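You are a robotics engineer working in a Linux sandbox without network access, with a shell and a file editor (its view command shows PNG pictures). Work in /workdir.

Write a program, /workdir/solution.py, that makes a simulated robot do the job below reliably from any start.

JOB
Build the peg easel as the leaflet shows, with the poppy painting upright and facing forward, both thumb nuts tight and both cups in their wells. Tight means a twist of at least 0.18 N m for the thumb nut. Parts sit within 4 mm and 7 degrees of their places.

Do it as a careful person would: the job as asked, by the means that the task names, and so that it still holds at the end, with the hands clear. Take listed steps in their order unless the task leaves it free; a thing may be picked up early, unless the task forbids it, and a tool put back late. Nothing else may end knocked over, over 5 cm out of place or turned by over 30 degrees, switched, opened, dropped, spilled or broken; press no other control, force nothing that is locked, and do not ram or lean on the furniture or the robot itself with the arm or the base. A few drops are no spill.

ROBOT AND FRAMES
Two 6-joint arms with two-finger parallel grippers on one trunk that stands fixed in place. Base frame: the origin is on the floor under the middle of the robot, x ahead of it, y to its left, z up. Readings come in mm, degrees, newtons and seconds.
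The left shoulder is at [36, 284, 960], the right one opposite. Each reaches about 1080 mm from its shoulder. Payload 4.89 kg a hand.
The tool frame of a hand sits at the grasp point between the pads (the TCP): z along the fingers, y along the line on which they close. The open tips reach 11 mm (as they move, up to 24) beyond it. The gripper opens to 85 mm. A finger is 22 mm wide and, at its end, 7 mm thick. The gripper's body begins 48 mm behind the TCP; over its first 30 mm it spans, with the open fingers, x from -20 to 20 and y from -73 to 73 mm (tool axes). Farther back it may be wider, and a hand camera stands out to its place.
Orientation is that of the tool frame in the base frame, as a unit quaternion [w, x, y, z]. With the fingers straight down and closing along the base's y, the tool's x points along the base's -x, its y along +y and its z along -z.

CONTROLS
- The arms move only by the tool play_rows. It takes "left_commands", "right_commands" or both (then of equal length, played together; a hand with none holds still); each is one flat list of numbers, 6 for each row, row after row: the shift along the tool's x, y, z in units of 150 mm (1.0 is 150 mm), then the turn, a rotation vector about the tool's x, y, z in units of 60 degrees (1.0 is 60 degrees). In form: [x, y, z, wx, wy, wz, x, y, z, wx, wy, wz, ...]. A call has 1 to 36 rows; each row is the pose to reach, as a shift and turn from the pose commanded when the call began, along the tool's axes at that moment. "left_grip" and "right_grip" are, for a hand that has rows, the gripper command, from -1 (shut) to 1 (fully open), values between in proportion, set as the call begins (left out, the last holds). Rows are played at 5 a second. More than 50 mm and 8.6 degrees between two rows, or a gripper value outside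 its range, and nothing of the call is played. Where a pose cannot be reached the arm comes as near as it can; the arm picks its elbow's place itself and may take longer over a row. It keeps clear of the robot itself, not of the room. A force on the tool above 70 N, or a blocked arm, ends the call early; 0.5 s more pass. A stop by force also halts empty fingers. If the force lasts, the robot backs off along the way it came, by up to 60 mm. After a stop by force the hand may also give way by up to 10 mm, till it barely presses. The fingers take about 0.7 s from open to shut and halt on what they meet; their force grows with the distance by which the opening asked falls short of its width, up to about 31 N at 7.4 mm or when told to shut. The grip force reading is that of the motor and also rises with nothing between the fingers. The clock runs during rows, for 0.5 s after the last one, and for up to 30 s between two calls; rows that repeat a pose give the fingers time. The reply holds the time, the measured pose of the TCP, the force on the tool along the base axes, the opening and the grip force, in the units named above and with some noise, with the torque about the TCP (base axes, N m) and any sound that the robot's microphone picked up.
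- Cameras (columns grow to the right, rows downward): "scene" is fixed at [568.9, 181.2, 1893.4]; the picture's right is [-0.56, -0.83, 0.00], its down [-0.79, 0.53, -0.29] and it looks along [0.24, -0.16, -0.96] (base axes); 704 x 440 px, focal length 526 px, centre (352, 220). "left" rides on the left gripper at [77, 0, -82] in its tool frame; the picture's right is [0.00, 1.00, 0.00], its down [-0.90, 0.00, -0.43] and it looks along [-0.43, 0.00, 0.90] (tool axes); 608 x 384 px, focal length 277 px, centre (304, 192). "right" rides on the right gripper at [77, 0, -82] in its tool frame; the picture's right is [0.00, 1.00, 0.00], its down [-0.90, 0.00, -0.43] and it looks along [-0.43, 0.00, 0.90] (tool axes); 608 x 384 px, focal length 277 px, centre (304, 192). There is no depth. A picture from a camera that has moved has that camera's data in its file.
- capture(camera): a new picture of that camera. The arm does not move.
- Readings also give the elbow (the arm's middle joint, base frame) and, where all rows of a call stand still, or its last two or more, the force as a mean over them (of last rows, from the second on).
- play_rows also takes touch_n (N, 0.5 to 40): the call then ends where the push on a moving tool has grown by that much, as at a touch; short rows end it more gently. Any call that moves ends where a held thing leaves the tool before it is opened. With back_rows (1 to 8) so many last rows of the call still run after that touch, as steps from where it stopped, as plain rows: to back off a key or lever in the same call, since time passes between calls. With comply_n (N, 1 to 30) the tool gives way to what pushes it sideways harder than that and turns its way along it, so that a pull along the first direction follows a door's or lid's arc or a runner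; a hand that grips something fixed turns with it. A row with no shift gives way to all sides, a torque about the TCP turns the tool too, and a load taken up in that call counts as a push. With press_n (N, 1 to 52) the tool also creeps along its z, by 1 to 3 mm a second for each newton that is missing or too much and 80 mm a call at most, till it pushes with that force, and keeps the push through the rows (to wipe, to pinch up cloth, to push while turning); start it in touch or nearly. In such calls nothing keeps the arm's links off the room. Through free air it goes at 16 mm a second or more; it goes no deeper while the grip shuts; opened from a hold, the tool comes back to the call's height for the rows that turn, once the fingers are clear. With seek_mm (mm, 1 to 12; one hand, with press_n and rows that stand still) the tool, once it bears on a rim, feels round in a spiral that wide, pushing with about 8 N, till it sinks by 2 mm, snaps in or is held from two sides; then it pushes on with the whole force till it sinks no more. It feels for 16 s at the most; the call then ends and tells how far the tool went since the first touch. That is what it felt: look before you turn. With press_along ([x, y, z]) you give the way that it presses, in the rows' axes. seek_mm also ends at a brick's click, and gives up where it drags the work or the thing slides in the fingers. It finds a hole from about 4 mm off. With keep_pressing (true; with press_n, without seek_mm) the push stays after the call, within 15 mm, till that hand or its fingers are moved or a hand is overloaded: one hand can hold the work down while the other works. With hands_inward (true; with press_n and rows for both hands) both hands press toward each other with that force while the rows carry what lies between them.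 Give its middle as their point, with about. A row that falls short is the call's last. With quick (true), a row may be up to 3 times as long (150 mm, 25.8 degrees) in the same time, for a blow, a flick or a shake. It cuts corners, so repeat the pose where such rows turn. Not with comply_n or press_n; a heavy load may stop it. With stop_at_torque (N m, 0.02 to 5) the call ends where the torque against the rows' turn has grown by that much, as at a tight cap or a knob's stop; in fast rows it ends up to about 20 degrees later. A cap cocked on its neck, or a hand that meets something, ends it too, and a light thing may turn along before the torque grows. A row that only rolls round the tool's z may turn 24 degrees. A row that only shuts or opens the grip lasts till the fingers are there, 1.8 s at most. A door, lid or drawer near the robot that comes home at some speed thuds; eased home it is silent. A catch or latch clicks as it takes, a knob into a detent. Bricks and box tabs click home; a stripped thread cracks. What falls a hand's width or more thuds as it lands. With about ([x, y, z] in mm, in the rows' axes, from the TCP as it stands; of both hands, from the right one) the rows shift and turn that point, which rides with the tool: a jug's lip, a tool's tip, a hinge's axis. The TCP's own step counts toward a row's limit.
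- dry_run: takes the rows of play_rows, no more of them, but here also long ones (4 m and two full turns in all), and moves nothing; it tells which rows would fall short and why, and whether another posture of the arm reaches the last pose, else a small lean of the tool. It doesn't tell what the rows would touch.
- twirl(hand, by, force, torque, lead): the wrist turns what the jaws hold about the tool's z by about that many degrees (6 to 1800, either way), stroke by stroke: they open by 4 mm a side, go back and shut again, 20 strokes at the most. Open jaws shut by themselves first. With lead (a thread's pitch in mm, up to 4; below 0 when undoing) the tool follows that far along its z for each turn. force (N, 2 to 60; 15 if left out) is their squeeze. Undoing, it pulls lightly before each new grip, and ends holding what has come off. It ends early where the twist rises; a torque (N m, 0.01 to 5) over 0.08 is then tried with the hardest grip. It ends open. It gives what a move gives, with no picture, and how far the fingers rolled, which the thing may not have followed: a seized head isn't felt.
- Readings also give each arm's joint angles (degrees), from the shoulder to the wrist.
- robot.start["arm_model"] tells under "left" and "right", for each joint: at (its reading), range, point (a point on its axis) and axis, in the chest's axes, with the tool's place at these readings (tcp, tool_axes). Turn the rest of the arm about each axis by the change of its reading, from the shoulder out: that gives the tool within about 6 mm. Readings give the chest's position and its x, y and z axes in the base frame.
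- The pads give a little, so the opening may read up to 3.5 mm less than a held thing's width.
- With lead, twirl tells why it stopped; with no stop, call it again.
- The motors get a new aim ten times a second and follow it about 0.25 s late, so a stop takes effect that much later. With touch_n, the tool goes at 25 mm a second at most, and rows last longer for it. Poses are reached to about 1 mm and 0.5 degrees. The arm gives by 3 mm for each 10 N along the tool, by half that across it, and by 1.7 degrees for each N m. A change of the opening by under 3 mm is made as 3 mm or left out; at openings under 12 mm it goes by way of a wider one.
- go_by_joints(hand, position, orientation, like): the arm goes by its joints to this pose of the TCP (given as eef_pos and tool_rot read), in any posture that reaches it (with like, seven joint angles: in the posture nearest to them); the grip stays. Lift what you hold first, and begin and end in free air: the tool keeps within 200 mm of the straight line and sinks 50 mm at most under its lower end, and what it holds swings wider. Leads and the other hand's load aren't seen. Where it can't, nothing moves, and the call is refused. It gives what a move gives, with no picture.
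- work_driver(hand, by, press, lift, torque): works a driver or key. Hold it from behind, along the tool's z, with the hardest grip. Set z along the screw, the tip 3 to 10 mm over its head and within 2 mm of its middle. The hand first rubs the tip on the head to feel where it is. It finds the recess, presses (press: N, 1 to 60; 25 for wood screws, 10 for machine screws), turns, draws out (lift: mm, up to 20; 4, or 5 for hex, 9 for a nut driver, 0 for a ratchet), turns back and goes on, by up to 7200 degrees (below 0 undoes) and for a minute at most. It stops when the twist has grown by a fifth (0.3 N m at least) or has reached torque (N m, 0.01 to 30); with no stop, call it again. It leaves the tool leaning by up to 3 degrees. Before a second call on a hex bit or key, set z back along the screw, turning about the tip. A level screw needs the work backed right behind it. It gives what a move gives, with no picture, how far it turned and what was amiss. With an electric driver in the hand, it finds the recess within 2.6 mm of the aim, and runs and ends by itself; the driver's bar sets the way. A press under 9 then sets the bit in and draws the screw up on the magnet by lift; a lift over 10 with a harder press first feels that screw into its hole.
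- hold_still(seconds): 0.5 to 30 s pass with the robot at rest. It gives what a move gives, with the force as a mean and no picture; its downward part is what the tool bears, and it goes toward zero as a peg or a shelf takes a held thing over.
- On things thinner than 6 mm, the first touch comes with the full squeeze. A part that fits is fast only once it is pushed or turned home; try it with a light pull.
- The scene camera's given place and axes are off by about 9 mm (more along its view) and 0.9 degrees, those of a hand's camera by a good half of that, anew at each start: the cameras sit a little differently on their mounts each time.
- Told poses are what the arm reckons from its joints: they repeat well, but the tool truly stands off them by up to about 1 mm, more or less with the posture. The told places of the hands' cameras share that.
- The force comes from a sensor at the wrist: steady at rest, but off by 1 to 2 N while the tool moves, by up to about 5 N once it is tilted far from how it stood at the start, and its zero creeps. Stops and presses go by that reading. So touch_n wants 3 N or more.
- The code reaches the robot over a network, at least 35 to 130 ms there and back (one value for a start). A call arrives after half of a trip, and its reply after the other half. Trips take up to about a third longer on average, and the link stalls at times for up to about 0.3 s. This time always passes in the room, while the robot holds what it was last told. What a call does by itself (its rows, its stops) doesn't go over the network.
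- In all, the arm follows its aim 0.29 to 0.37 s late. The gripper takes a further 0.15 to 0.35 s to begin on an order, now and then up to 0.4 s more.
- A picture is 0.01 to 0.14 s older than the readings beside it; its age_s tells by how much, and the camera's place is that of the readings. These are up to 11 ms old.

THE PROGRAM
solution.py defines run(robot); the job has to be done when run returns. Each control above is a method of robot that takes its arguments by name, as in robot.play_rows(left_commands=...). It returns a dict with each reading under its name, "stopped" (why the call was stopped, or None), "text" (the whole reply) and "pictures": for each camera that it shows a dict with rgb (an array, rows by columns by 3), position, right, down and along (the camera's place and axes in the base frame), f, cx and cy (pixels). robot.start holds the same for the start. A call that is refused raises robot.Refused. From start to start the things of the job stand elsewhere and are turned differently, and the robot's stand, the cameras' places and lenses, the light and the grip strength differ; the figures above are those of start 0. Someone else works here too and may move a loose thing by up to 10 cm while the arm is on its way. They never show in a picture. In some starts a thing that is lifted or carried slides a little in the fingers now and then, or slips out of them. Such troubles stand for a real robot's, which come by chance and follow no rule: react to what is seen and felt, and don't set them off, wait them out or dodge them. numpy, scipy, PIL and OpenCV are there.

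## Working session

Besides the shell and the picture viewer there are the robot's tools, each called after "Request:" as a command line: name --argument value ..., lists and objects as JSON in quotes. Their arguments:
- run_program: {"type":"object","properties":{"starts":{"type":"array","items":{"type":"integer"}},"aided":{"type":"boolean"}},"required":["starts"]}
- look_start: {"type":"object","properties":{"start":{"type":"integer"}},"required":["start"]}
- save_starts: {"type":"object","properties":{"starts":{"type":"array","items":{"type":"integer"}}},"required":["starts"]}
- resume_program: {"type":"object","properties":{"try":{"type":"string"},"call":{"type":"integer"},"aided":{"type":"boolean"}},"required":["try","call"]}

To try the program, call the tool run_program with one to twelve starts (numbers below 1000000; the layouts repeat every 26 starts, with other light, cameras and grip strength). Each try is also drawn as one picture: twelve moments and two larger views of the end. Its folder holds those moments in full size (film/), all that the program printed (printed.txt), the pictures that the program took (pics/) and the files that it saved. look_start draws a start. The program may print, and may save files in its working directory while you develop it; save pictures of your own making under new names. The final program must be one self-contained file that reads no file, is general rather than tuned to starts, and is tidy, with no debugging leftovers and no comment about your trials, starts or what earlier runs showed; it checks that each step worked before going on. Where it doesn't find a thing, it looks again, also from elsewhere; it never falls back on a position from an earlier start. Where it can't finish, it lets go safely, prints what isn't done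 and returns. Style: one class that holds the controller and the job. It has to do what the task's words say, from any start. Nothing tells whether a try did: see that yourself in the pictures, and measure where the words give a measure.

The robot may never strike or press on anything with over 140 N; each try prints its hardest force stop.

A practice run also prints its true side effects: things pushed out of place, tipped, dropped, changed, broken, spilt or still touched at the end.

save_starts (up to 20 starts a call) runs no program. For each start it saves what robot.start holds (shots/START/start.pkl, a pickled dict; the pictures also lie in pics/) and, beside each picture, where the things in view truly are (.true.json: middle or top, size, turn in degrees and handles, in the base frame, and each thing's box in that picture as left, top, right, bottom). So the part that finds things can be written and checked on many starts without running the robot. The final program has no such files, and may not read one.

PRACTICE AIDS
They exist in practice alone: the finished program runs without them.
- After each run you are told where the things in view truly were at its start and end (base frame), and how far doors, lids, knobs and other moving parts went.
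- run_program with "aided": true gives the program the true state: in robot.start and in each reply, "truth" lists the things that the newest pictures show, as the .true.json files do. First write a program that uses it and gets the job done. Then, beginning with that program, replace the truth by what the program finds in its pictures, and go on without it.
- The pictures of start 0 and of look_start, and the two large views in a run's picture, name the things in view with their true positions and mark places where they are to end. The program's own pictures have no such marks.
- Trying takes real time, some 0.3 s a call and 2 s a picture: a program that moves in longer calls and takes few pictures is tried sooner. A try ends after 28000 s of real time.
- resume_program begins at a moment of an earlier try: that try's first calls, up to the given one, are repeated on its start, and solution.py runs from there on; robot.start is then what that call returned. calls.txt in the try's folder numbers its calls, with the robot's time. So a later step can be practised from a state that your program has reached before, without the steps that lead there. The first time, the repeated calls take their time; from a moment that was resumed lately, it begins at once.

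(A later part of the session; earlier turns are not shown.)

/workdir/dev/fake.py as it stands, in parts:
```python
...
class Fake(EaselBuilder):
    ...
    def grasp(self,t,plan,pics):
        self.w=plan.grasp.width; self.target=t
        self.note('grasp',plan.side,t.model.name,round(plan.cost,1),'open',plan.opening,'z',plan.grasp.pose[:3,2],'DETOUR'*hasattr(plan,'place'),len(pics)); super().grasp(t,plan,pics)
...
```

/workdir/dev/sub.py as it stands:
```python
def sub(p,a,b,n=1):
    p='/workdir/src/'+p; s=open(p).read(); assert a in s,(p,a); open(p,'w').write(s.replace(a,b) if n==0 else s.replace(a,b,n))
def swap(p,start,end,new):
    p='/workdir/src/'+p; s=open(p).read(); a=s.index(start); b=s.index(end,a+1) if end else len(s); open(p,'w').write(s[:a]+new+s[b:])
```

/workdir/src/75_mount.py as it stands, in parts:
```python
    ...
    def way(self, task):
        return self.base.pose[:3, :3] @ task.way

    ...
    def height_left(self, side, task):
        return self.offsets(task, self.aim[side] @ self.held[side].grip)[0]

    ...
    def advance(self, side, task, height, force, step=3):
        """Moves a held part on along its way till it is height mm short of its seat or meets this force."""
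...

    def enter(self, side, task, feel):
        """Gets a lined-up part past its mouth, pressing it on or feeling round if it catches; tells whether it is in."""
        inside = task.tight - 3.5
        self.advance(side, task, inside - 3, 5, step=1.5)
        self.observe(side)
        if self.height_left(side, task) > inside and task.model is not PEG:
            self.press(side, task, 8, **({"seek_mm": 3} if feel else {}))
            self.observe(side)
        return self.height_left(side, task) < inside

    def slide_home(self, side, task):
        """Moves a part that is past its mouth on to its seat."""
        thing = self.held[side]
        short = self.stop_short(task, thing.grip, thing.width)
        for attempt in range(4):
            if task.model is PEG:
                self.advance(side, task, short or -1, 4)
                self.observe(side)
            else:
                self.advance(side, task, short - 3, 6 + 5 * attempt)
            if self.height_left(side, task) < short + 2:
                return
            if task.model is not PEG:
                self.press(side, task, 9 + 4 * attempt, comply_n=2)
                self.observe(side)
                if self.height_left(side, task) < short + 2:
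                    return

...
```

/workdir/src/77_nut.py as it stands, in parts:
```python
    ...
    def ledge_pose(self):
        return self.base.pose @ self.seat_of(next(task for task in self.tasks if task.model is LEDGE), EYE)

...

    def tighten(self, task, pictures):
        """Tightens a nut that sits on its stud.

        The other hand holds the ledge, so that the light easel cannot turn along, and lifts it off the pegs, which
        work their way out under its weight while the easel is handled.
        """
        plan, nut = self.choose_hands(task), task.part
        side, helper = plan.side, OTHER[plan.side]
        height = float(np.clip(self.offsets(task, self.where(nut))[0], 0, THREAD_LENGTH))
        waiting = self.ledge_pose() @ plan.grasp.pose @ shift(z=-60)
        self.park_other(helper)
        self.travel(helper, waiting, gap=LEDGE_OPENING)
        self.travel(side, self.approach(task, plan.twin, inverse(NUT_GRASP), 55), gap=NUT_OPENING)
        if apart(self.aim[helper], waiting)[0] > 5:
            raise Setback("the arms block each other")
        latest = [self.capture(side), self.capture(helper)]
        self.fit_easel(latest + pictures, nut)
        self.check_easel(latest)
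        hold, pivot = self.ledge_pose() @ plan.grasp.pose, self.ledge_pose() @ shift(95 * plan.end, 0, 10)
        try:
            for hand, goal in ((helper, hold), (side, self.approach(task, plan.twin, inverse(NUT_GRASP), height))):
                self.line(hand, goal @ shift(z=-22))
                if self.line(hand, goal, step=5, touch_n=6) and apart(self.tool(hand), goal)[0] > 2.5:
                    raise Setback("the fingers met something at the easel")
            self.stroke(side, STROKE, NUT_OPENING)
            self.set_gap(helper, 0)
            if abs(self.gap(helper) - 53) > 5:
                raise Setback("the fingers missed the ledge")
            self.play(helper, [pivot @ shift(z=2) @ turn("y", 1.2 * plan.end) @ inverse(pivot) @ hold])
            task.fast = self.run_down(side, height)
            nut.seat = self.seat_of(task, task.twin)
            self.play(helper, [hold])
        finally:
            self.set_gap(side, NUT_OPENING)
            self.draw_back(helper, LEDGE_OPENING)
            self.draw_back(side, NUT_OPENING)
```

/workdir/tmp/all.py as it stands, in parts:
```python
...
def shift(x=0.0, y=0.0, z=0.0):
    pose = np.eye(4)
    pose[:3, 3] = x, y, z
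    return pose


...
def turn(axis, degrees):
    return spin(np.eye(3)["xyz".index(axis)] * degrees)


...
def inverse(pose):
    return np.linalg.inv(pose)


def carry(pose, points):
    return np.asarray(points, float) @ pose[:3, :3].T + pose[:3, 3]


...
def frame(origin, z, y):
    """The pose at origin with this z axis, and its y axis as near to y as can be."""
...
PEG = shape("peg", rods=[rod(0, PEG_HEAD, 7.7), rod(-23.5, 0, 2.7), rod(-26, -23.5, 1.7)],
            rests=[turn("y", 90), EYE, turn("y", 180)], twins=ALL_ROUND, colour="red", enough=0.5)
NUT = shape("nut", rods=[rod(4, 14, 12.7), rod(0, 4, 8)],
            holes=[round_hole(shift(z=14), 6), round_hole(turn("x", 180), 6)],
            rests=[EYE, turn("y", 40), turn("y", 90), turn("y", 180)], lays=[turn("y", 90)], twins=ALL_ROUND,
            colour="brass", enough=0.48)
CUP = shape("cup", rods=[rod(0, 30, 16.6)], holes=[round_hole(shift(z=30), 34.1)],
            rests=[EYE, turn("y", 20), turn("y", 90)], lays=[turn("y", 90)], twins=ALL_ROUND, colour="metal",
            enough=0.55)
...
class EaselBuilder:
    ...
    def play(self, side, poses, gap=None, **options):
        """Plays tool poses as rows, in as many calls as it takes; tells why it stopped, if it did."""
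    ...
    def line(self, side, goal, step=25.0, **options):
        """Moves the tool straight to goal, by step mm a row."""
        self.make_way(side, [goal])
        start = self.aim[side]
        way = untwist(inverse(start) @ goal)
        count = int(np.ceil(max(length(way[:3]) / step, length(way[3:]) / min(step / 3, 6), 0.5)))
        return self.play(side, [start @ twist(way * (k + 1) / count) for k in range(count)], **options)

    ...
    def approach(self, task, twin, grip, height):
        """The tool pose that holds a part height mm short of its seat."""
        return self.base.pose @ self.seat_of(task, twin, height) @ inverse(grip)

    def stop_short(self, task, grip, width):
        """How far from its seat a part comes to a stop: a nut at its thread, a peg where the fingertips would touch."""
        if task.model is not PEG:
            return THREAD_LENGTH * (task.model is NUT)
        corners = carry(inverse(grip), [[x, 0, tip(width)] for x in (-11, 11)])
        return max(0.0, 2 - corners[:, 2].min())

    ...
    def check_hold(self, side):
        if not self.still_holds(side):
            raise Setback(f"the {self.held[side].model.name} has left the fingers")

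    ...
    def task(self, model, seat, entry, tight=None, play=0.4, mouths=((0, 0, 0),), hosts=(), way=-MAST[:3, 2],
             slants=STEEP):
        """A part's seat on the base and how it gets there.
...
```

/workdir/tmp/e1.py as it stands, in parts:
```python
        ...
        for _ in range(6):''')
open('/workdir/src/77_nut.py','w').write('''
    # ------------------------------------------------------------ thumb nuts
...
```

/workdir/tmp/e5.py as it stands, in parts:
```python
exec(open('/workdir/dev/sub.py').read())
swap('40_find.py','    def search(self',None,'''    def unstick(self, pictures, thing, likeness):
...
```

```bash
cd /workdir; cat > tmp/ed1.py <<'EOF'
exec(open('dev/sub.py').read())
sub('src/75_mount.py', '''    def enter(self, side, task, feel):
        """Gets a lined-up part past its mouth, pressing it on or feeling round if it catches; tells whether it is in."""
        inside = task.tight - 3.5
''', '''    def dab(self, side, task):
        """Tries a small part on its place with light touches, ever farther round its aim; tells whether it went in."""
        thing = self.held[side]
        bottom = self.stop_short(task, thing.grip, thing.width) - 3
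        across = frame(np.zeros(3), self.way(task), [0, 1, 0])
        for k in range(20):
            aside = shift(*carry(across @ turn("z", 137.5 * k), [0.45 * np.sqrt(k), 0, 0]))
            self.play(side, [aside @ self.approach(task, task.twin, thing.grip, task.tight + h) for h in (8, 8, 5, 3)])
            self.line(side, aside @ self.approach(task, task.twin, thing.grip, bottom), step=1.5, touch_n=4)
            self.check_hold(side)
            if self.height_left(side, task) < task.tight - 4:
                return True
        return False

    def enter(self, side, task, feel):
        """Gets a lined-up part past its mouth, pressing it on or feeling round if it catches; tells whether it is in."""
        if task.model is NUT or task.model is CUP:
            return self.dab(side, task)
        inside = task.tight - 3.5
''')
sub('src/75_mount.py', '''        for attempt in range(4):
            if task.model is PEG:
                self.advance(side, task, short or -1, 4)
''', '''        for attempt in range(4 * (self.height_left(side, task) > short + 1.5)):
            if task.model is PEG:
                self.advance(side, task, short or -1, 4)
''')
sub('src/77_nut.py', '''    def tighten(self, task, pictures):''', '''    def lift_ledge(self, side, hold, end, steps):
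        """Moves the end of the ledge that a hand holds; steps give the shift toward the uprights and the lift."""
        pivot = self.ledge_pose() @ shift(95 * end, 0, 10)
        self.play(side, [pivot @ shift(0, back, lift) @ turn("y", 0.6 * lift * end) @ inverse(pivot) @ hold
                         for back, lift in steps for _ in range(3)])

    def tighten(self, task, pictures):''')
sub('src/77_nut.py', '''        work their way out under its weight while the easel is handled.
''', '''        work their way out under its weight while the easel is handled. At the end it walks the peg beside it back in,
        by setting the ledge on it, pushing it toward the upright and lifting it again.
''')
sub('src/77_nut.py', '''        hold, pivot = self.ledge_pose() @ plan.grasp.pose, self.ledge_pose() @ shift(95 * plan.end, 0, 10)
''', '''        hold = self.ledge_pose() @ plan.grasp.pose
''')
sub('src/77_nut.py', '''            self.play(helper, [pivot @ shift(z=2) @ turn("y", 1.2 * plan.end) @ inverse(pivot) @ hold])
''', '''            self.lift_ledge(helper, hold, plan.end, [(0, 2)])
''')
sub('src/77_nut.py', '''            self.play(helper, [hold])
''', '''            self.lift_ledge(helper, hold, plan.end, [(-1.5, 2), (-1.5, -0.2), (1.5, -0.2), (1.5, 2)] * 8 + [(0, 2), (0, 0)])
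''')
EOF
python3 tmp/ed1.py; cat dev/build.sh dev/fakeall.sh; wc -l dev/fake.py; cat dev/fake.py
```

```text
#!/bin/bash
# build.sh [dev files...] : joins src pieces into solution.py
cd /workdir; cat src/*.py "$@" > solution.py; python3 -m py_compile solution.py && wc -l solution.py
#!/bin/bash
cd /workdir; export OMP_NUM_THREADS=1 OPENBLAS_NUM_THREADS=1
printf '%s\n' "$@" | xargs -P 2 -I{} sh -c 'python3 dev/fake.py {} > tmp/fake_{}.txt 2>&1'
for s in "$@"; do awk '/^  calls/{f=1} f||/^(start|Setback|Cannot|Not done|Traceback|[A-Za-z]*Error)/' tmp/fake_$s.txt | cut -c1-190; done
118 dev/fake.py
# kinematic stand-in: no vision, no physics; checks row limits, reach and clearance of everything that is played
exec(open('/workdir/dev/lib.py').read())
def layout(s):
    T=truth(s%26); g=lambda n:[t for t in T if n in t['name'] and 'board' not in t['name']]
    at=lambda m,t,R: shift(*t['centre'])@turn('z',t['yaw'])@R@shift(*-m.middle)
    out=[(BASE,shift(*g('base')[0]['centre'][:2],740)@turn('z',g('base')[0]['yaw']))]
    u=max(g('easel upright'),key=lambda t:t['centre'][1]); L=shift(*u['centre'][:2],740)@turn('z',u['yaw']+90)@shift(-3,40)
    p=g('poppy')[0]; R=shift(*p['centre'][:2],740)@turn('z',p['yaw']+180)@shift(0,95)
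    out+=[(BOARD,L),(BOARD,R),(BLOCK,L@shift(80,90,6)),(PAINTING,at(PAINTING,p,EYE)),(RACK,at(PAINTING,p,EYE))]
    out+=[(UPRIGHT,at(UPRIGHT,t,turn('x',-90))) for t in g('easel upright')]
    def edge_tilt(t):
        c=np.array(t['centre']); best=None
        for B in (L,R):
            q=carry(inverse(B),c)
            for k,h in ((0,150),(1,130)):
                d=abs(abs(q[k])-h)+max(abs(q[1-k])-280+h,0)
                if best is None or d<best[0]: best=(d,B[:3,k]*np.sign(q[k]))
        return spin(np.cross(UP,best[1])*t['tilt'])
    for m,n in ((LEDGE,'ledge'),(HOLDER,'holder'),(RAIL,'rail'),(CUP,'cup')):
        out+=[(m,shift(*t['centre'])@edge_tilt(t)@turn('z',t['yaw'])@shift(*-m.middle)) for t in g(n)]
    out+=[(PEG,at(PEG,t,turn('x',t['tilt']))) for t in g('peg')]+[(NUT,at(NUT,t,turn('x',t['tilt']))) for t in g('nut')]
    x=(L[0,3]+R[0,3])/2
    return out,min((610,660,710),key=lambda n:abs(n+200-x)),x+170
class Pk(pickle.Pickler):
    def persistent_id(self,o): return next((m.name for m in MODELS.values() if m is o),None)
def resume(s,k):
    b=Fake(s); vars(b).update(Un(open(f'/workdir/tmp/f{s}_{k}.pkl','rb')).load()); b.t0=time.time(); return b,b.tasks[k]
class Fake(EaselBuilder):
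    verbose=True; views=None
    def __init__(self,s):
        super().__init__(types.SimpleNamespace(start=pickle.load(open(f'/workdir/shots/{s%26}/start.pkl','rb'))))
        self.s=s; self.n=self.pics=self.rows=0; self.notes=[]; self.w=0; self.true_aim=dict(self.aim); self.t0=time.time(); self.target=None; self.off=0; self.hi=0
    def note(self,*a):
        self.notes.append(' '.join(map(str,a)))
        if self.verbose: print(f'  [{self.n} {time.time()-self.t0:.0f}s]',*a,flush=True)
    def take_stock(self):
        T,self.table.near,self.table.far=layout(self.s); self.things=[self.new_thing(m,p) for m,p in T]; self.base=self.things[0]
    def call(self,control,**a):
        self.n+=1; reply={'stopped':None,'text':''}
        if control=='twirl':
            for t in self.all_of(NUT):
                if t.seat is not None: t.seat=t.meant
            self.put(a['hand'],self.aim[a['hand']]@shift(z=0)); return {'stopped':'twist','fingers rolled':10}
        for side in SIDES:
            if side+'_commands' in a:
                rows=np.reshape(a[side+'_commands'],(-1,6))*[150,150,150,60,60,60]; poses=[self.true_aim[side]]+[self.true_aim[side]@twist(r) for r in rows]; self.rows+=len(rows)
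                st=np.array([apart(p,q) for p,q in zip(poses,poses[1:])]).max(0); rolls=np.abs(rows[:,[0,1,3,4]]).max()==0
                if st[0]>50 or st[1]>(24 if rolls else 8.6): self.note('!ROW',st)
                if 'stop_at_torque' in a:
                    self.strokes=getattr(self,'strokes',0)+1
                    if self.strokes%7==0: reply['stopped']='torque'
                j,sp=self.solve_joints(side,poses[1:])
                if sp.min()<-3: self.note('!REACH',side,sp.min().round(),j[np.argmin(sp)].round(),poses[-1][:3,3])
                if side+'_grip' in a: self.reading[side+'_finger_gap']=(a[side+'_grip']+1)*42.5 or self.w
                h=self.held[side]; other=self.other_arm(side); skip=[self.target,getattr(self,'nut',None)]+(self.family(h) if h else [])
                for p in poses[1:]:
                    B=self.body(side,p,self.gap(side)); r=self.room(B,skip); o=self.between(self.body(side,p,self.gap(side),self.load(side)),other)
                    if r<-1 or o<0: self.note('!HIT',side,round(r,1),round(o,1),why(self,side,[p,p],self.gap(side),skip),sys._getframe(3).f_code.co_name); break
                    if h:
                        c=carry(p@h.grip,h.model.middle); self.off+=c[0]<self.table.near+10; self.hi+=1
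                self.put(side,poses[-1])
        for side,thing in self.held.items():
            if thing: thing.pose=self.tool(side)@thing.grip
        return reply
    def put(self,side,p):
        self.true_aim[side]=p; self.reading[side+'_eef_pos']=p[:3,3]; self.reading[side+'_tool_rot']=np.roll(Rotation.from_matrix(p[:3,:3]).as_quat(),1)
    def capture(self,side):
        self.n+=1; self.pics+=1; o=OTHER[side]
        return Record(side=side,rgb=np.zeros((384,608,3),np.uint8),f=277,gap=self.gap(side),layers={},centre=np.array([304,192.]),told=self.aim[side]@LENS,error=EYE,tools=dict(self.aim),other=self.body(o,self.aim[o],self.gap(o)))
    def fit(self,*a,**k): pass
    def likeness(self,*a): return .9
    def agreement(self,*a,**k): return .9,100
    def fit_seat(self,*a): return .9
    def fit_grip(self,*a): return .9
    def grasp(self,t,plan,pics):
        self.w=plan.grasp.width; self.target=t
        self.note('grasp',plan.side,t.model.name,round(plan.cost,1),'open',plan.opening,'z',plan.grasp.pose[:3,2],'DETOUR'*hasattr(plan,'place'),len(pics)); super().grasp(t,plan,pics)
    def tighten(self,task,pictures):
        self.w=54; self.target=self.all_of(LEDGE)[0]; self.nut=task.part; super().tighten(task,pictures); self.nut=None
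    def choose_hands(self,task):
        p=super().choose_hands(task); self.note('hands',p.side,'end',p.end,'cost',round(p.cost,1),'z',p.grasp.pose[:3,2],'x',p.grasp.pose[:3,0]); return p
    def advance(self,side,task,height,force,step=3):
        super().advance(side,task,max(height,self.stop_short(task,self.held[side].grip,self.held[side].width)),force,step)
    def watch(self,side,task,earlier=()):
        r=super().watch(side,task,earlier)
        if not r: self.note('?no watch',task.model.name)
        return r
    def observe(self,side,earlier=(),afresh=True):
        P=super().observe(side,earlier,afresh); task=self.now
        m=np.vstack([carry(self.held[side].pose,ring(15,8)[0]+q-d*UP) for q in task.mouths for d in task.depths])
        if self.views is not None and afresh: self.views.append([render(self,p) for p in P[:2]])
        self.seen.append([f"{self.in_sight(p,m).mean():.1f}@{length(p.told[:3,3]-m.mean(0)):.0f}" for p in P if p.side!=side]); return P
    def install(self,task):
        self.now=task; self.seen=[]; self.snap(); n,p,r=self.n,self.pics,self.rows; self.off=self.hi=0; super().install(task)
        self.note('done',task.model.name,'calls',self.n-n,'pics',self.pics-p,'rows',self.rows-r,'held',self.hi,'off',self.off,self.seen[:3])
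    def snap(self):
        k=sum(t.done for t in self.tasks)
        with open(f'/workdir/tmp/f{self.s}_{k}.pkl','wb') as f: Pk(f).dump({k:v for k,v in vars(self).items() if k not in('robot','views')})
    def route(self,side,goal,*a,**k):
        t=time.time(); r=super().route(side,goal,*a,**k)
        if time.time()-t>2.5: self.note('?slow route',side,r is not None,f'{time.time()-t:.0f}s',self.aim[side][:3,3].round(),goal[:3,3].round(),goal[:3,2],sys._getframe(1).f_code.co_name,[round(self.free_room(side,p,self.other_arm(side))) for p in (self.aim[side],goal)])
        return r
    def recover(self,*a,**k): self.note('!RECOVER'); super().recover(*a,**k)
    def move_base(self,*a): super().move_base(*a); self.note('base at',self.base.pose[:2,3],round(yaw_of(self.base.pose)),'near',self.table.near)
def render(b,p,scale=1):
    o=np.full((384,608,3),255,np.uint8); o[b.layer(p,'fingers')>0]=90
    u,d=project(p,p.told,p.other[:,:3])
    for (x,y),z,r in zip(u,d,p.other[:,3]):
        if z>r+5 and abs(x)<3000 and abs(y)<3000: cv2.circle(o,(int(x),int(y)),int(r*p.f/z),(170,170,220),1)
    for t in b.things:
        pose=b.pose_in(p,t); P=carry(pose,outline(t.model,carry(inverse(pose),p.told[:3,3]),p.f)[0]); P=P[b.in_sight(p,P,t)]
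        for x,y in project(p,p.told,P)[0]: cv2.circle(o,(int(x),int(y)),1,(255,0,0) if any(t is h for h in b.held.values()) else (0,0,0),-1)
    return o
if __name__=='__main__':
    S=[int(a) for a in sys.argv[1:]]
    for s in S:
        b=Fake(s); b.verbose=len(S)==1; print('start',s); b.run()
        print('  calls',b.n,'pics',b.pics,'rows',b.rows,f'{time.time()-b.t0:.0f}s',*['\n     '+n for n in b.notes if n[0] in '!?' or 'DETOUR' in n][:12],flush=True)Traceback (most recent call last):
  File "/workdir/tmp/ed1.py", line 2, in <module>
    sub('src/75_mount.py', '''    def enter(self, side, task, feel):
    ~~~^^^^^^^^^^^^^^^^^^^^^^^^^^^^^^^^^^^^^^^^^^^^^^^^^^^^^^^^^^^^^
            """Gets a lined-up part past its mouth, pressing it on or feeling round if it catches; tells whether it is in."""
            ^^^^^^^^^^^^^^^^^^^^^^^^^^^^^^^^^^^^^^^^^^^^^^^^^^^^^^^^^^^^^^^^^^^^^^^^^^^^^^^^^^^^^^^^^^^^^^^^^^^^^^^^^^^^^^^^^
    ...<19 lines>...
            inside = task.tight - 3.5
            ^^^^^^^^^^^^^^^^^^^^^^^^^
    ''')
    ^^^^
  File "<string>", line 2, in sub
FileNotFoundError: [Errno 2] No such file or directory: '/workdir/src/src/75_mount.py'
```

```bash
cd /workdir; cat src/30_see.py src/50_look.py
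```

```text
    # ------------------------------------------------------------ pictures and edge fitting

    def capture(self, side):
        """A picture of a hand's camera; the hand's aim is set to where the camera's place says it is."""
        shot = self.call("capture", camera=side)["pictures"][side]
        told, other = frame(shot["position"], shot["along"], shot["down"]), OTHER[side]
        self.aim[side] = told @ inverse(LENS)
        return Record(side=side, rgb=np.asarray(shot["rgb"]), f=shot["f"], gap=self.gap(side), layers={},
                      centre=np.array([shot["cx"], shot["cy"]]) - 0.5, told=told, error=EYE, tools=dict(self.aim),
                      other=self.body(other, self.aim[other], self.gap(other)))

    def lens(self, picture):
        return picture.told @ self.mount[picture.side] @ picture.error

    def layer(self, picture, name):
        """A picture prepared for one purpose: edges of some colour, or the mask of the fingers."""
        if name not in picture.layers:
            if name == "fingers":
                mask = finger_mask(picture.gap, LENS @ self.mount[picture.side], picture)
                image = cv2.dilate(mask, np.ones((7, 7), np.uint8))
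            else:
                image = cv2.GaussianBlur(np.float32(picture.rgb), (0, 0), 0.7)
                r, g, b = cv2.split(image + 4)
                if name == "red":
                    image = np.clip(13 * (r - 2 * g + b) / (r + g + b) - 0.75, 0, 1)
                elif name == "brass":
                    glare = (g > 0.955 * r) & (r > 0.93 * g) & (g > 190) & (b < 0.9 * g)
                    image = np.maximum(np.clip(10 * (g - b) / (g + b) - 2.2, 0, 1) * (r > 0.9 * g), glare)
                elif name in ("wood", "board"):
                    image = r + g - 1.6 * b
                elif name == "metal":
                    image = np.maximum(b - cv2.GaussianBlur(b, (0, 0), 1.6), 0)
                elif name == "canvas":
                    image = b
            picture.layers[name] = image
        return picture.layers[name]

    def pose_in(self, picture, thing):
        for side, held in self.held.items():
            if held is thing:
                return picture.tools[side] @ thing.grip
        return self.where(thing)

    def unblocked(self, eye, points, balls, poses):
        """Which points can be seen from eye past an arm's balls and past things, given as pairs of model and pose."""
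        rays = points - eye
        balls = balls[(balls[:, 3] > 3) & (length(balls[:, :3] - eye) - balls[:, 3] < length(rays).max(initial=0))]
        along = np.clip(rays @ (balls[:, :3] - eye).T / (rays ** 2).sum(1)[:, None], 0, 1)
        free = (length(eye + along[..., None] * rays[:, None] - balls[:, :3]) > balls[:, 3] + 1).all(1)
        for model, pose in poses:
            middle = carry(pose, model.middle) - eye
            along = np.clip(rays @ middle / (rays ** 2).sum(1), 0, 1)
            if model is not BOARD and (length(along[:, None] * rays - middle) < model.radius).any():
                for place, half, is_rod in model.solids:
                    free &= ~hidden(points, eye, pose @ place, half, is_rod)
        return free

    def in_sight(self, picture, points, without=None, border=4):
        """Which points the picture shows, hidden neither by an arm nor by a thing other than without."""
        lens = self.lens(picture)
        pixels, depth = project(picture, lens, points)
        size = np.array(picture.rgb.shape[1::-1])
        seen = (depth > 25) & (depth < 650) & ((pixels > border) & (pixels < size - 1 - border)).all(-1)
        u, v = np.int32(np.clip(pixels, 0, size - 1) + 0.5).T
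        seen &= self.layer(picture, "fingers")[v, u] == 0
        if seen.any():
            poses = [(t.model, self.pose_in(picture, t)) for t in self.things if t is not without]
            seen[seen] = self.unblocked(lens[:3, 3], points[seen], picture.other, poses)
        return seen

    def match(self, picture, thing, reach, slack=0):
        """The edges of the picture within reach pixels of a thing's outline, shifted as a whole by up to slack."""
        pose, lens, model = self.pose_in(picture, thing), self.lens(picture), thing.model
        points, tangents, out, kinds = outline(model, carry(inverse(pose), lens[:3, 3]), picture.f)
        world = carry(pose, points)
        is_floor = (kinds == 0) & (model is CUP)
        seen = self.in_sight(picture, world + 20 * is_floor[:, None] * unit(lens[:3, 3] - world), thing)
        if seen.sum() < 5:
            return None
        points, world, kinds = points[seen], world[seen], kinds[seen]
        pixels = project(picture, lens, world)[0]
        along = unit(project(picture, lens, carry(pose, points + tangents[seen]))[0] - pixels)
        normals = along[:, ::-1] * [1, -1]
        outward = project(picture, lens, carry(pose, points + out[seen]))[0] - pixels
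        normals *= np.where((outward * normals).sum(1) < 0, -1, 1)[:, None]
        steps = np.arange(-reach - slack - 2, reach + slack + 2.1, 0.5)
        spots = pixels[:, None] + steps[:, None] * normals[:, None]

        def slope(name):
            profile = sum(sample(self.layer(picture, name), spots + k * along[:, None]) for k in (-0.8, 0.8))
            return (profile[:, :-2] - profile[:, 2:]) / 2

        colours = slope("colours")
        strength = length(colours)
        if model.colour == "wood":
            strength *= np.where((colours @ [1, 1, -1.6] < 0) & (kinds[:, None] > 0), 0.4, 1)
        elif model.colour in ("red", "brass"):
            tinted = np.clip(cv2.blur(slope(model.colour), (7, 1)) * 8, 0.3, 2)
            strength *= np.choose(kinds[:, None], [1, tinted, colours.sum(2) > 0])
        elif model.colour == "metal":
            strength = np.where(kinds[:, None] == 2, 2 * sample(self.layer(picture, "metal"), spots)[:, 1:-1], strength)
        steps, rows = steps[1:-1], np.arange(len(points))
        centres = np.zeros(len(points))
        if slack:
            shifts = np.indices((2 * slack + 1,) * 2).reshape(2, -1).T - slack
            shifts = shifts[length(shifts) <= slack]
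            soft = cv2.blur(np.float32(strength / (strength + 20)), (5, 1))
            votes = soft[rows, np.int32(np.round((shifts @ normals.T - steps[0]) * 2))].mean(1)
            centres = normals @ shifts[np.argmax(votes * (1 - 0.1 * length(shifts) / slack))]
        inner = strength[:, 1:-1]
        peaks = (inner >= strength[:, :-2]) & (inner > strength[:, 2:])
        best = 1 + np.argmax(peaks * inner * np.exp(-((steps[1:-1] - centres[:, None]) / reach) ** 2), axis=1)
        before, top, after = (strength[rows, best + k] for k in (-1, 0, 1))
        offsets = steps[best] + np.clip(0.25 * (after - before) / np.maximum(2 * top - before - after, 1e-3), -1, 1)
        found = peaks[rows, best - 1] & (top > 6) & (np.abs(offsets - centres) < reach + 0.5)
        return Record(picture=picture, thing=thing, points=points, normals=normals, offsets=offsets, kinds=kinds,
                      pixels=pixels + offsets[:, None] * normals, weights=found * np.minimum(top / 18, 1),
                      raised=world[:, 2] > self.table.height + BOARD_THICKNESS + 3)

    def unknown(self, owner, key, spread, pivot=EYE):
        """An unknown of a fit: the pose owner[key] may be off by about spread (mm, degrees) in the axes of pivot."""
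        return Record(owner=owner, key=key, spread=np.array(spread, float), pivot=pivot, start=owner[key],
                      x=np.zeros(6), thing=None)

    def freedom(self, thing, spread, pivot=None):
        """The unknown for a thing's grip, seat or pose, as it is held, mounted or loose."""
        if any(thing is held for held in self.held.values()):
            key, middle = "grip", shift(z=12)
        elif thing.seat is not None:
            key, middle = "seat", thing.seat
        else:
            key, middle = "pose", shift(*carry(thing.pose, thing.model.middle))
        unknown = self.unknown(vars(thing), key, spread, middle if pivot is None else pivot)
        unknown.thing = thing
        return unknown

    def residuals(self, match, unknowns):
        """Pixel errors of matched edges and their slopes over the unknowns."""
        picture, thing = match.picture, match.thing
        pose, lens = self.pose_in(picture, thing), self.lens(picture)
        world = carry(pose, match.points)
        pixels, depth = project(picture, lens, world)
        errors = ((pixels - match.pixels) * match.normals).sum(1)
        inward = -((pixels - picture.centre) * match.normals).sum(1)
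        push = np.c_[match.normals * picture.f, inward] / depth[:, None] @ lens[:3, :3].T
        slopes = np.zeros((len(errors), 6 * len(unknowns)))
        for k, unknown in enumerate(unknowns):
            if unknown.owner is vars(picture) or unknown.key == picture.side:
                sign, pivot = -1, lens
            elif unknown.thing is thing:
                sign, pivot = 1, pose @ inverse(getattr(thing, unknown.key)) @ unknown.pivot @ shift(*unknown.x[:3])
            elif unknown.thing is not None and unknown.thing.model is BASE and thing.seat is not None:
                sign, pivot = 1, unknown.pivot @ shift(*unknown.x[:3])
            else:
                continue
            lever = np.radians(np.cross(world - pivot[:3, 3], push))
            slopes[:, 6 * k:6 * k + 6] = sign * np.c_[push @ pivot[:3, :3], lever @ pivot[:3, :3]]
        return errors, slopes

    def fit(self, pictures, unknowns, reaches=(5, 3, 2, 1.5), slack=0, also=()):
        """Adjusts the unknowns till the outlines of their things (and of also) lie on the pictures' edges."""
        things = [u.thing for u in unknowns if u.thing] + list(also)
        prior = np.concatenate([0.5 / u.spread for u in unknowns]) ** 2
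        for stage, reach in enumerate(reaches):
            matches = [self.match(p, t, reach, 0 if stage else slack) for p in pictures for t in things]
            matches = [m for m in matches if m]
            if not matches:
                break
            trust = np.concatenate([m.weights for m in matches])
            for scale in (2 + slack * (not stage), 0.6, 0.35, 0.35):
                errors, slopes = (np.concatenate(p) for p in zip(*(self.residuals(m, unknowns) for m in matches)))
                weighted = slopes.T * trust / (1 + (errors / (scale * reach)) ** 2) ** 2
                x = np.concatenate([u.x for u in unknowns])
                x -= np.linalg.solve(weighted @ slopes + np.diag(prior), weighted @ errors + prior * x)
                for unknown, part in zip(unknowns, x.reshape(-1, 6)):
                    unknown.x = part
                    step = unknown.pivot @ twist(part) @ inverse(unknown.pivot)
                    unknown.owner[unknown.key] = step @ unknown.start if unknown.thing else unknown.start @ step
        for side, thing in self.held.items():
            if thing:
                thing.pose = self.aim[side] @ thing.grip

    def agreement(self, pictures, thing, tolerance=1.0):
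        """The share of a thing's outline that lies on edges of the pictures, and how many points tell."""
        hits, total = 0.0, 0.0
        for match in filter(None, (self.match(picture, thing, 2.5) for picture in pictures)):
            worth = np.choose(match.kinds, [0.4, 0.1, 1.0] if thing.model is CUP else [0.5, 1.0, 2.5])
            worth = worth * np.where(match.raised | (thing.model is BOARD), 1, 0.3)
            hits += (worth * match.weights * np.exp(-(match.offsets / (1.3 * tolerance)) ** 4)).sum()
            total += worth.sum()
        return hits / (total + 3), total


    # ------------------------------------------------------------ looking

    def survey(self, jitter):
        """Pictures of the whole table from both hands."""
        views = [(800, 440, 330, -10, 8), (840, 280, 300, -80, 5), (830, 40, 320, -70, -12),
                 (810, 60, 320, 0, 0), (820, 90, 290, 100, 8), (800, 300, 320, 70, 12)]
        pictures = []
        for side, sign in SIDES.items():
            if self.held[side]:
                continue
            self.park_other(side)
            for view in views:
                x, y, distance, yaw, pitch = view + jitter * self.random.normal(size=5) * [30, 40, 15, 15, 5]
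                pose = turn("z", yaw * sign) @ turn("y", pitch) @ DOWN
                pose = shift(*[x, y * sign, self.table.height] - carry(pose @ LENS, [0, -36, distance + 10])) @ pose
                if self.route(side, pose) is not None:
                    self.travel(side, pose, gap=85)
                    pictures.append(self.capture(side))
        return pictures

    def calibrate(self, pictures, things, reaches, slack=0):
        """Fits how the cameras sit on the hands together with the poses of things."""
        unknowns = [self.unknown(self.mount, side, [5, 5, 6, 0.6, 0.6, 0.6]) for side in SIDES]
        for thing in things:
            flat = thing.model is BASE or thing.model is BOARD
            unknowns.append(self.freedom(thing, [10, 10, 0.05, 0.05, 0.05, 5] if flat else [3, 3, 2, 2, 2, 2]))
        self.fit(pictures, unknowns, reaches, slack)

    def take_stock(self):
        """Finds the table's edge and every part, looking again from other places for what is missing."""
        window, pictures = ((600, -560), (1060, 600)), []
        for attempt in range(3):
            pictures += self.survey(jitter=attempt > 0)
            for pose in self.outline_guesses(BASE, BASE.rests[0], pictures, window, 3) if not self.base else ():
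                base, self.mount = self.new_thing(BASE, pose), {side: EYE for side in SIDES}
                self.calibrate(pictures, [base], (4, 4, 3, 2, 1.5, 1.5), slack=14)
                if self.likeness(pictures, base) > BASE.enough:
                    self.base, self.things = base, [base]
                    break
            for model, count in STOCK if self.base else ():
                if len(self.all_of(model)) < count:
                    rests = model.rests if attempt or model is CUP else model.rests[:1]
                    for likeness, thing in self.search(model, pictures, window, rests, 3 + 2 * count):
                        if likeness > model.enough and len(self.all_of(model)) < count and not self.crowded(thing):
                            self.things.append(thing)
            missing = [model.name for model, count in STOCK if len(self.all_of(model)) < count]
            if not missing:
                break
        else:
            raise Setback("not found: " + ", ".join(missing))
        self.calibrate(pictures, [t for t in self.things if t.model.colour in ("wood", "board")], (2, 1.5))
        self.things.append(self.new_thing(RACK, self.all_of(PAINTING)[0].pose))
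        boards = np.mean([board.pose[0, 3] for board in self.all_of(BOARD)])
        grid = self.grid(((boards - 290, -500), (boards - 165, 500)), 2.0)
        edges = self.slopes_from_above(pictures, "canvas", grid, self.table.height).real.mean(1)
        self.table.near, self.table.far = grid[0][np.argmax(edges), 0], boards + 170

    def vantage(self, side, points, distance, slants, taken=(), without=None, coming=()):
        """A tool pose within easy reach that shows the points well, from another side than the eyes taken.

        It keeps clear of the poses that the other tool is coming to.
        """
        centre, other = points.mean(0), np.vstack([self.other_arm(side, pose) for pose in [None, *coming]])
        balls = self.body(OTHER[side], self.aim[OTHER[side]], self.gap(OTHER[side]))
        things = [(t.model, self.where(t)) for t in self.things if t is not without]
        rolls = np.array([turn("z", roll) for roll in range(0, 360, 30)])
        poses, costs = [], []
        for slant, azimuth in product({*slants, min(slants) - 15}, range(0, 360, 20)):
            ray = shift(*centre) @ turn("z", azimuth) @ turn("y", 180 - slant)
            alike = sum(max(0, 1 - angle(-ray[:3, 2], before - centre) / 60) for before in taken)
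            for scale in (1, 1.25, 1.6):
                hid = 1 - self.unblocked(carry(ray, [0, 0, -scale * distance]), points, balls, things).mean()
                poses += list(ray @ rolls @ shift(0, 0.12 * scale * distance, -scale * distance) @ inverse(LENS))
                costs += [5 * hid + 4 * alike + 3 * (scale - 1) + 0.7 * (slant not in slants)] * len(rolls)
        joints, spare = self.solve_joints(side, poses)
        effort = length((joints - self.solve_joints(side, self.aim[side])[0]) * [1, 1, 0.6, 0.6, 0.6, 0.3])
        order = [k for k in np.argsort(costs + effort / 100) if spare[k] > 10]
        clear = (poses[k] for k in order if self.free_room(side, poses[k], other, 85) > 14)
        return next((pose for pose in islice(clear, 6) if self.route(side, pose) is not None), None)

    def look_at(self, side, points, distance, count, slants=(20, 35), without=None):
        """Up to count pictures of the points from different sides."""
        pictures = []
        for _ in range(count):
            taken = [picture.told[:3, 3] for picture in pictures]
            pose = self.vantage(side, points, distance, slants, taken, without)
            if pose is None:
                self.park_other(side)
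                pose = self.vantage(side, points, distance, slants, taken, without)
            if pose is not None:
                self.travel(side, pose, gap=85)
                pictures.append(self.capture(side))
        return pictures

    def loose(self):
        return [t for t in self.things if t.seat is None and t.model.grasps
                and not any(t is held for held in self.held.values())]

    def is_gone(self, pictures, thing):
        """Whether the pictures show a thing's place well, and the thing is not there."""
        shown = sum(self.in_sight(p, carry(thing.pose, thing.model.cloud), thing).mean() for p in pictures
                    if length(p.told[:3, 3] - self.middle(thing)) < 380)
        if shown < 1.3 or self.likeness(pictures, thing) > 0.8 * thing.model.enough:
            return False
        before = thing.pose
        if self.settle(pictures, thing, rough=True) > thing.model.enough:
            return False
        thing.pose = before
        return True

    def lose(self, thing):
        """Books a thing as fallen to the table, to be looked for."""
        thing.pose, thing.seat = shift(*self.middle(thing)[:2], self.table.height) @ thing.model.rests[0], None
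        self.lost.append(thing)

    def free_hand(self, thing):
        """The empty hand that is nearest to a thing."""
        return max((side for side in SIDES if not self.held[side]), key=lambda s: SIDES[s] * (self.middle(thing)[1] - 1))

    def find_again(self, thing):
        """Looks for a thing that is not where it was: first around that place, then all over the table."""
        model, centre = thing.model, np.r_[self.middle(thing)[:2], self.table.height + 10]
        family = self.family(thing)
        side = self.free_hand(thing)
        around = centre + np.vstack([ring(70, 8)[0], ring(130, 8)[0]])
        pictures = []
        for reach in (150, 1000, 1000):
            if reach < 1000:
                pictures += self.look_at(side, around, 330 if len(family) == 1 else 470, 3, (10, 25), thing)
            else:
                pictures += self.survey(jitter=len(pictures) > 3)
            window = np.clip([centre[:2] - reach, centre[:2] + reach], [self.table.near, -620], [self.table.far + 90, 620])
            everything, self.things = self.things, [t for t in self.things if not any(t is f for f in family)]
            found = [t for likeness, t in self.search(model, pictures, window, model.rests)
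                     if likeness > model.enough and not self.crowded(t)]
            self.things = everything
            if found:
                thing.pose = found[0].pose
                return
        raise Setback(f"the {model.name} cannot be found")

    def inspect(self, thing, side):
        """Measures a loose thing from close by, and follows up whatever is seen to have been moved."""
        model = thing.model
        for _ in range(3):
            pictures = self.look_at(side, carry(thing.pose, model.cloud[::3]), 165 + 0.7 * model.radius,
                                    3 if model.round else 2, without=thing)
            others = [t for t in self.loose() if t is not thing and self.is_gone(pictures, t)]
            best = self.unstick(pictures, thing, self.settle(pictures, thing, rough=True))
            if model.round and best < 0.8:
                window = self.middle(thing)[:2] + [[-30, -30], [30, 30]]
                everything, self.things = self.things, [t for t in self.things if t is not thing]
                for likeness, other in self.search(model, pictures, window, model.rests, 2):
                    if likeness > best and not self.crowded(other):
                        best, thing.pose = likeness, other.pose
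                self.things = everything
            for other in others + [thing] * int(best < model.enough):
                self.find_again(other)
            if best >= model.enough and not others:
                return pictures
        raise Setback(f"the {model.name} cannot be made out")
```

```bash
cd /workdir; sed -i "s#sub('src/#sub('#" tmp/ed1.py; python3 tmp/ed1.py; dev/build.sh; export OMP_NUM_THREADS=1 OPENBLAS_NUM_THREADS=1; time dev/fakeall.sh 22 0 3 12; grep hands tmp/fake_{22,0,3,12}.txt
```

```text
2139 solution.py
start 22
  calls 708 pics 188 rows 4647 94s 
     grasp left peg 8.9 open 30 z [-1.  0. -0.] DETOUR 3 
     !HIT left -1.1 128.3 (np.float64(-6.4), 'parts board', 0, array([ 0., 12., 20.]), np.float64(3.5)) set_down
start 0
  calls 701 pics 188 rows 4513 95s 
     grasp left nut 3.7 open 40 z [-0.42  0.   -0.91] DETOUR 3
start 3
  calls 692 pics 184 rows 4550 95s
start 12
  calls 746 pics 196 rows 4997 126s 
     grasp right nut 4.2 open 40 z [-0.42  0.   -0.91] DETOUR 3 
     grasp left nut 3.8 open 40 z [-0.71  0.   -0.71] DETOUR 3 
     !HIT right -1.3 81.3 (np.float64(-1.3), 'base', 0, array([-11.,  17.,  23.]), np.float64(0.0)) dab
tmp/fake_22.txt:  [489 71s] hands right end 1 cost 0.4 z [-0.87  0.   -0.48] x [-0.48  0.    0.87]
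tmp/fake_22.txt:  [573 77s] hands left end -1 cost 0.4 z [ 0.87  0.   -0.48] x [-0.48  0.   -0.87]
tmp/fake_0.txt:  [457 64s] hands right end 1 cost 0.4 z [-0.87  0.   -0.48] x [-0.48  0.    0.87]
tmp/fake_0.txt:  [567 74s] hands left end -1 cost 0.5 z [ 0.87  0.   -0.48] x [-0.48  0.   -0.87]
tmp/fake_3.txt:  [471 69s] hands right end 1 cost 0.4 z [-0.87  0.   -0.48] x [-0.48  0.    0.87]
tmp/fake_3.txt:  [559 77s] hands left end -1 cost 0.4 z [ 0.87  0.   -0.48] x [-0.48  0.   -0.87]
tmp/fake_12.txt:  [495 96s] hands right end 1 cost 0.5 z [-0.87  0.   -0.48] x [-0.48  0.    0.87]
tmp/fake_12.txt:  [600 105s] hands left end -1 cost 0.7 z [ 0.87  0.   -0.48] x [-0.48  0.   -0.87]
real	3m41.725s
user	6m47.192s
sys	0m0.396s
```

```bash
cd /workdir; dev/build.sh dev/trace.py; df -h /workdir | tail -1; du -sh runs; free -m
```

```text
2262 solution.py
/dev/vda        252G  3.2G   79G   4% /
904M	runs
               total        used        free      shared  buff/cache   available
Mem:            3984         349        3461          13         399        3635
Swap:              0           0           0
```

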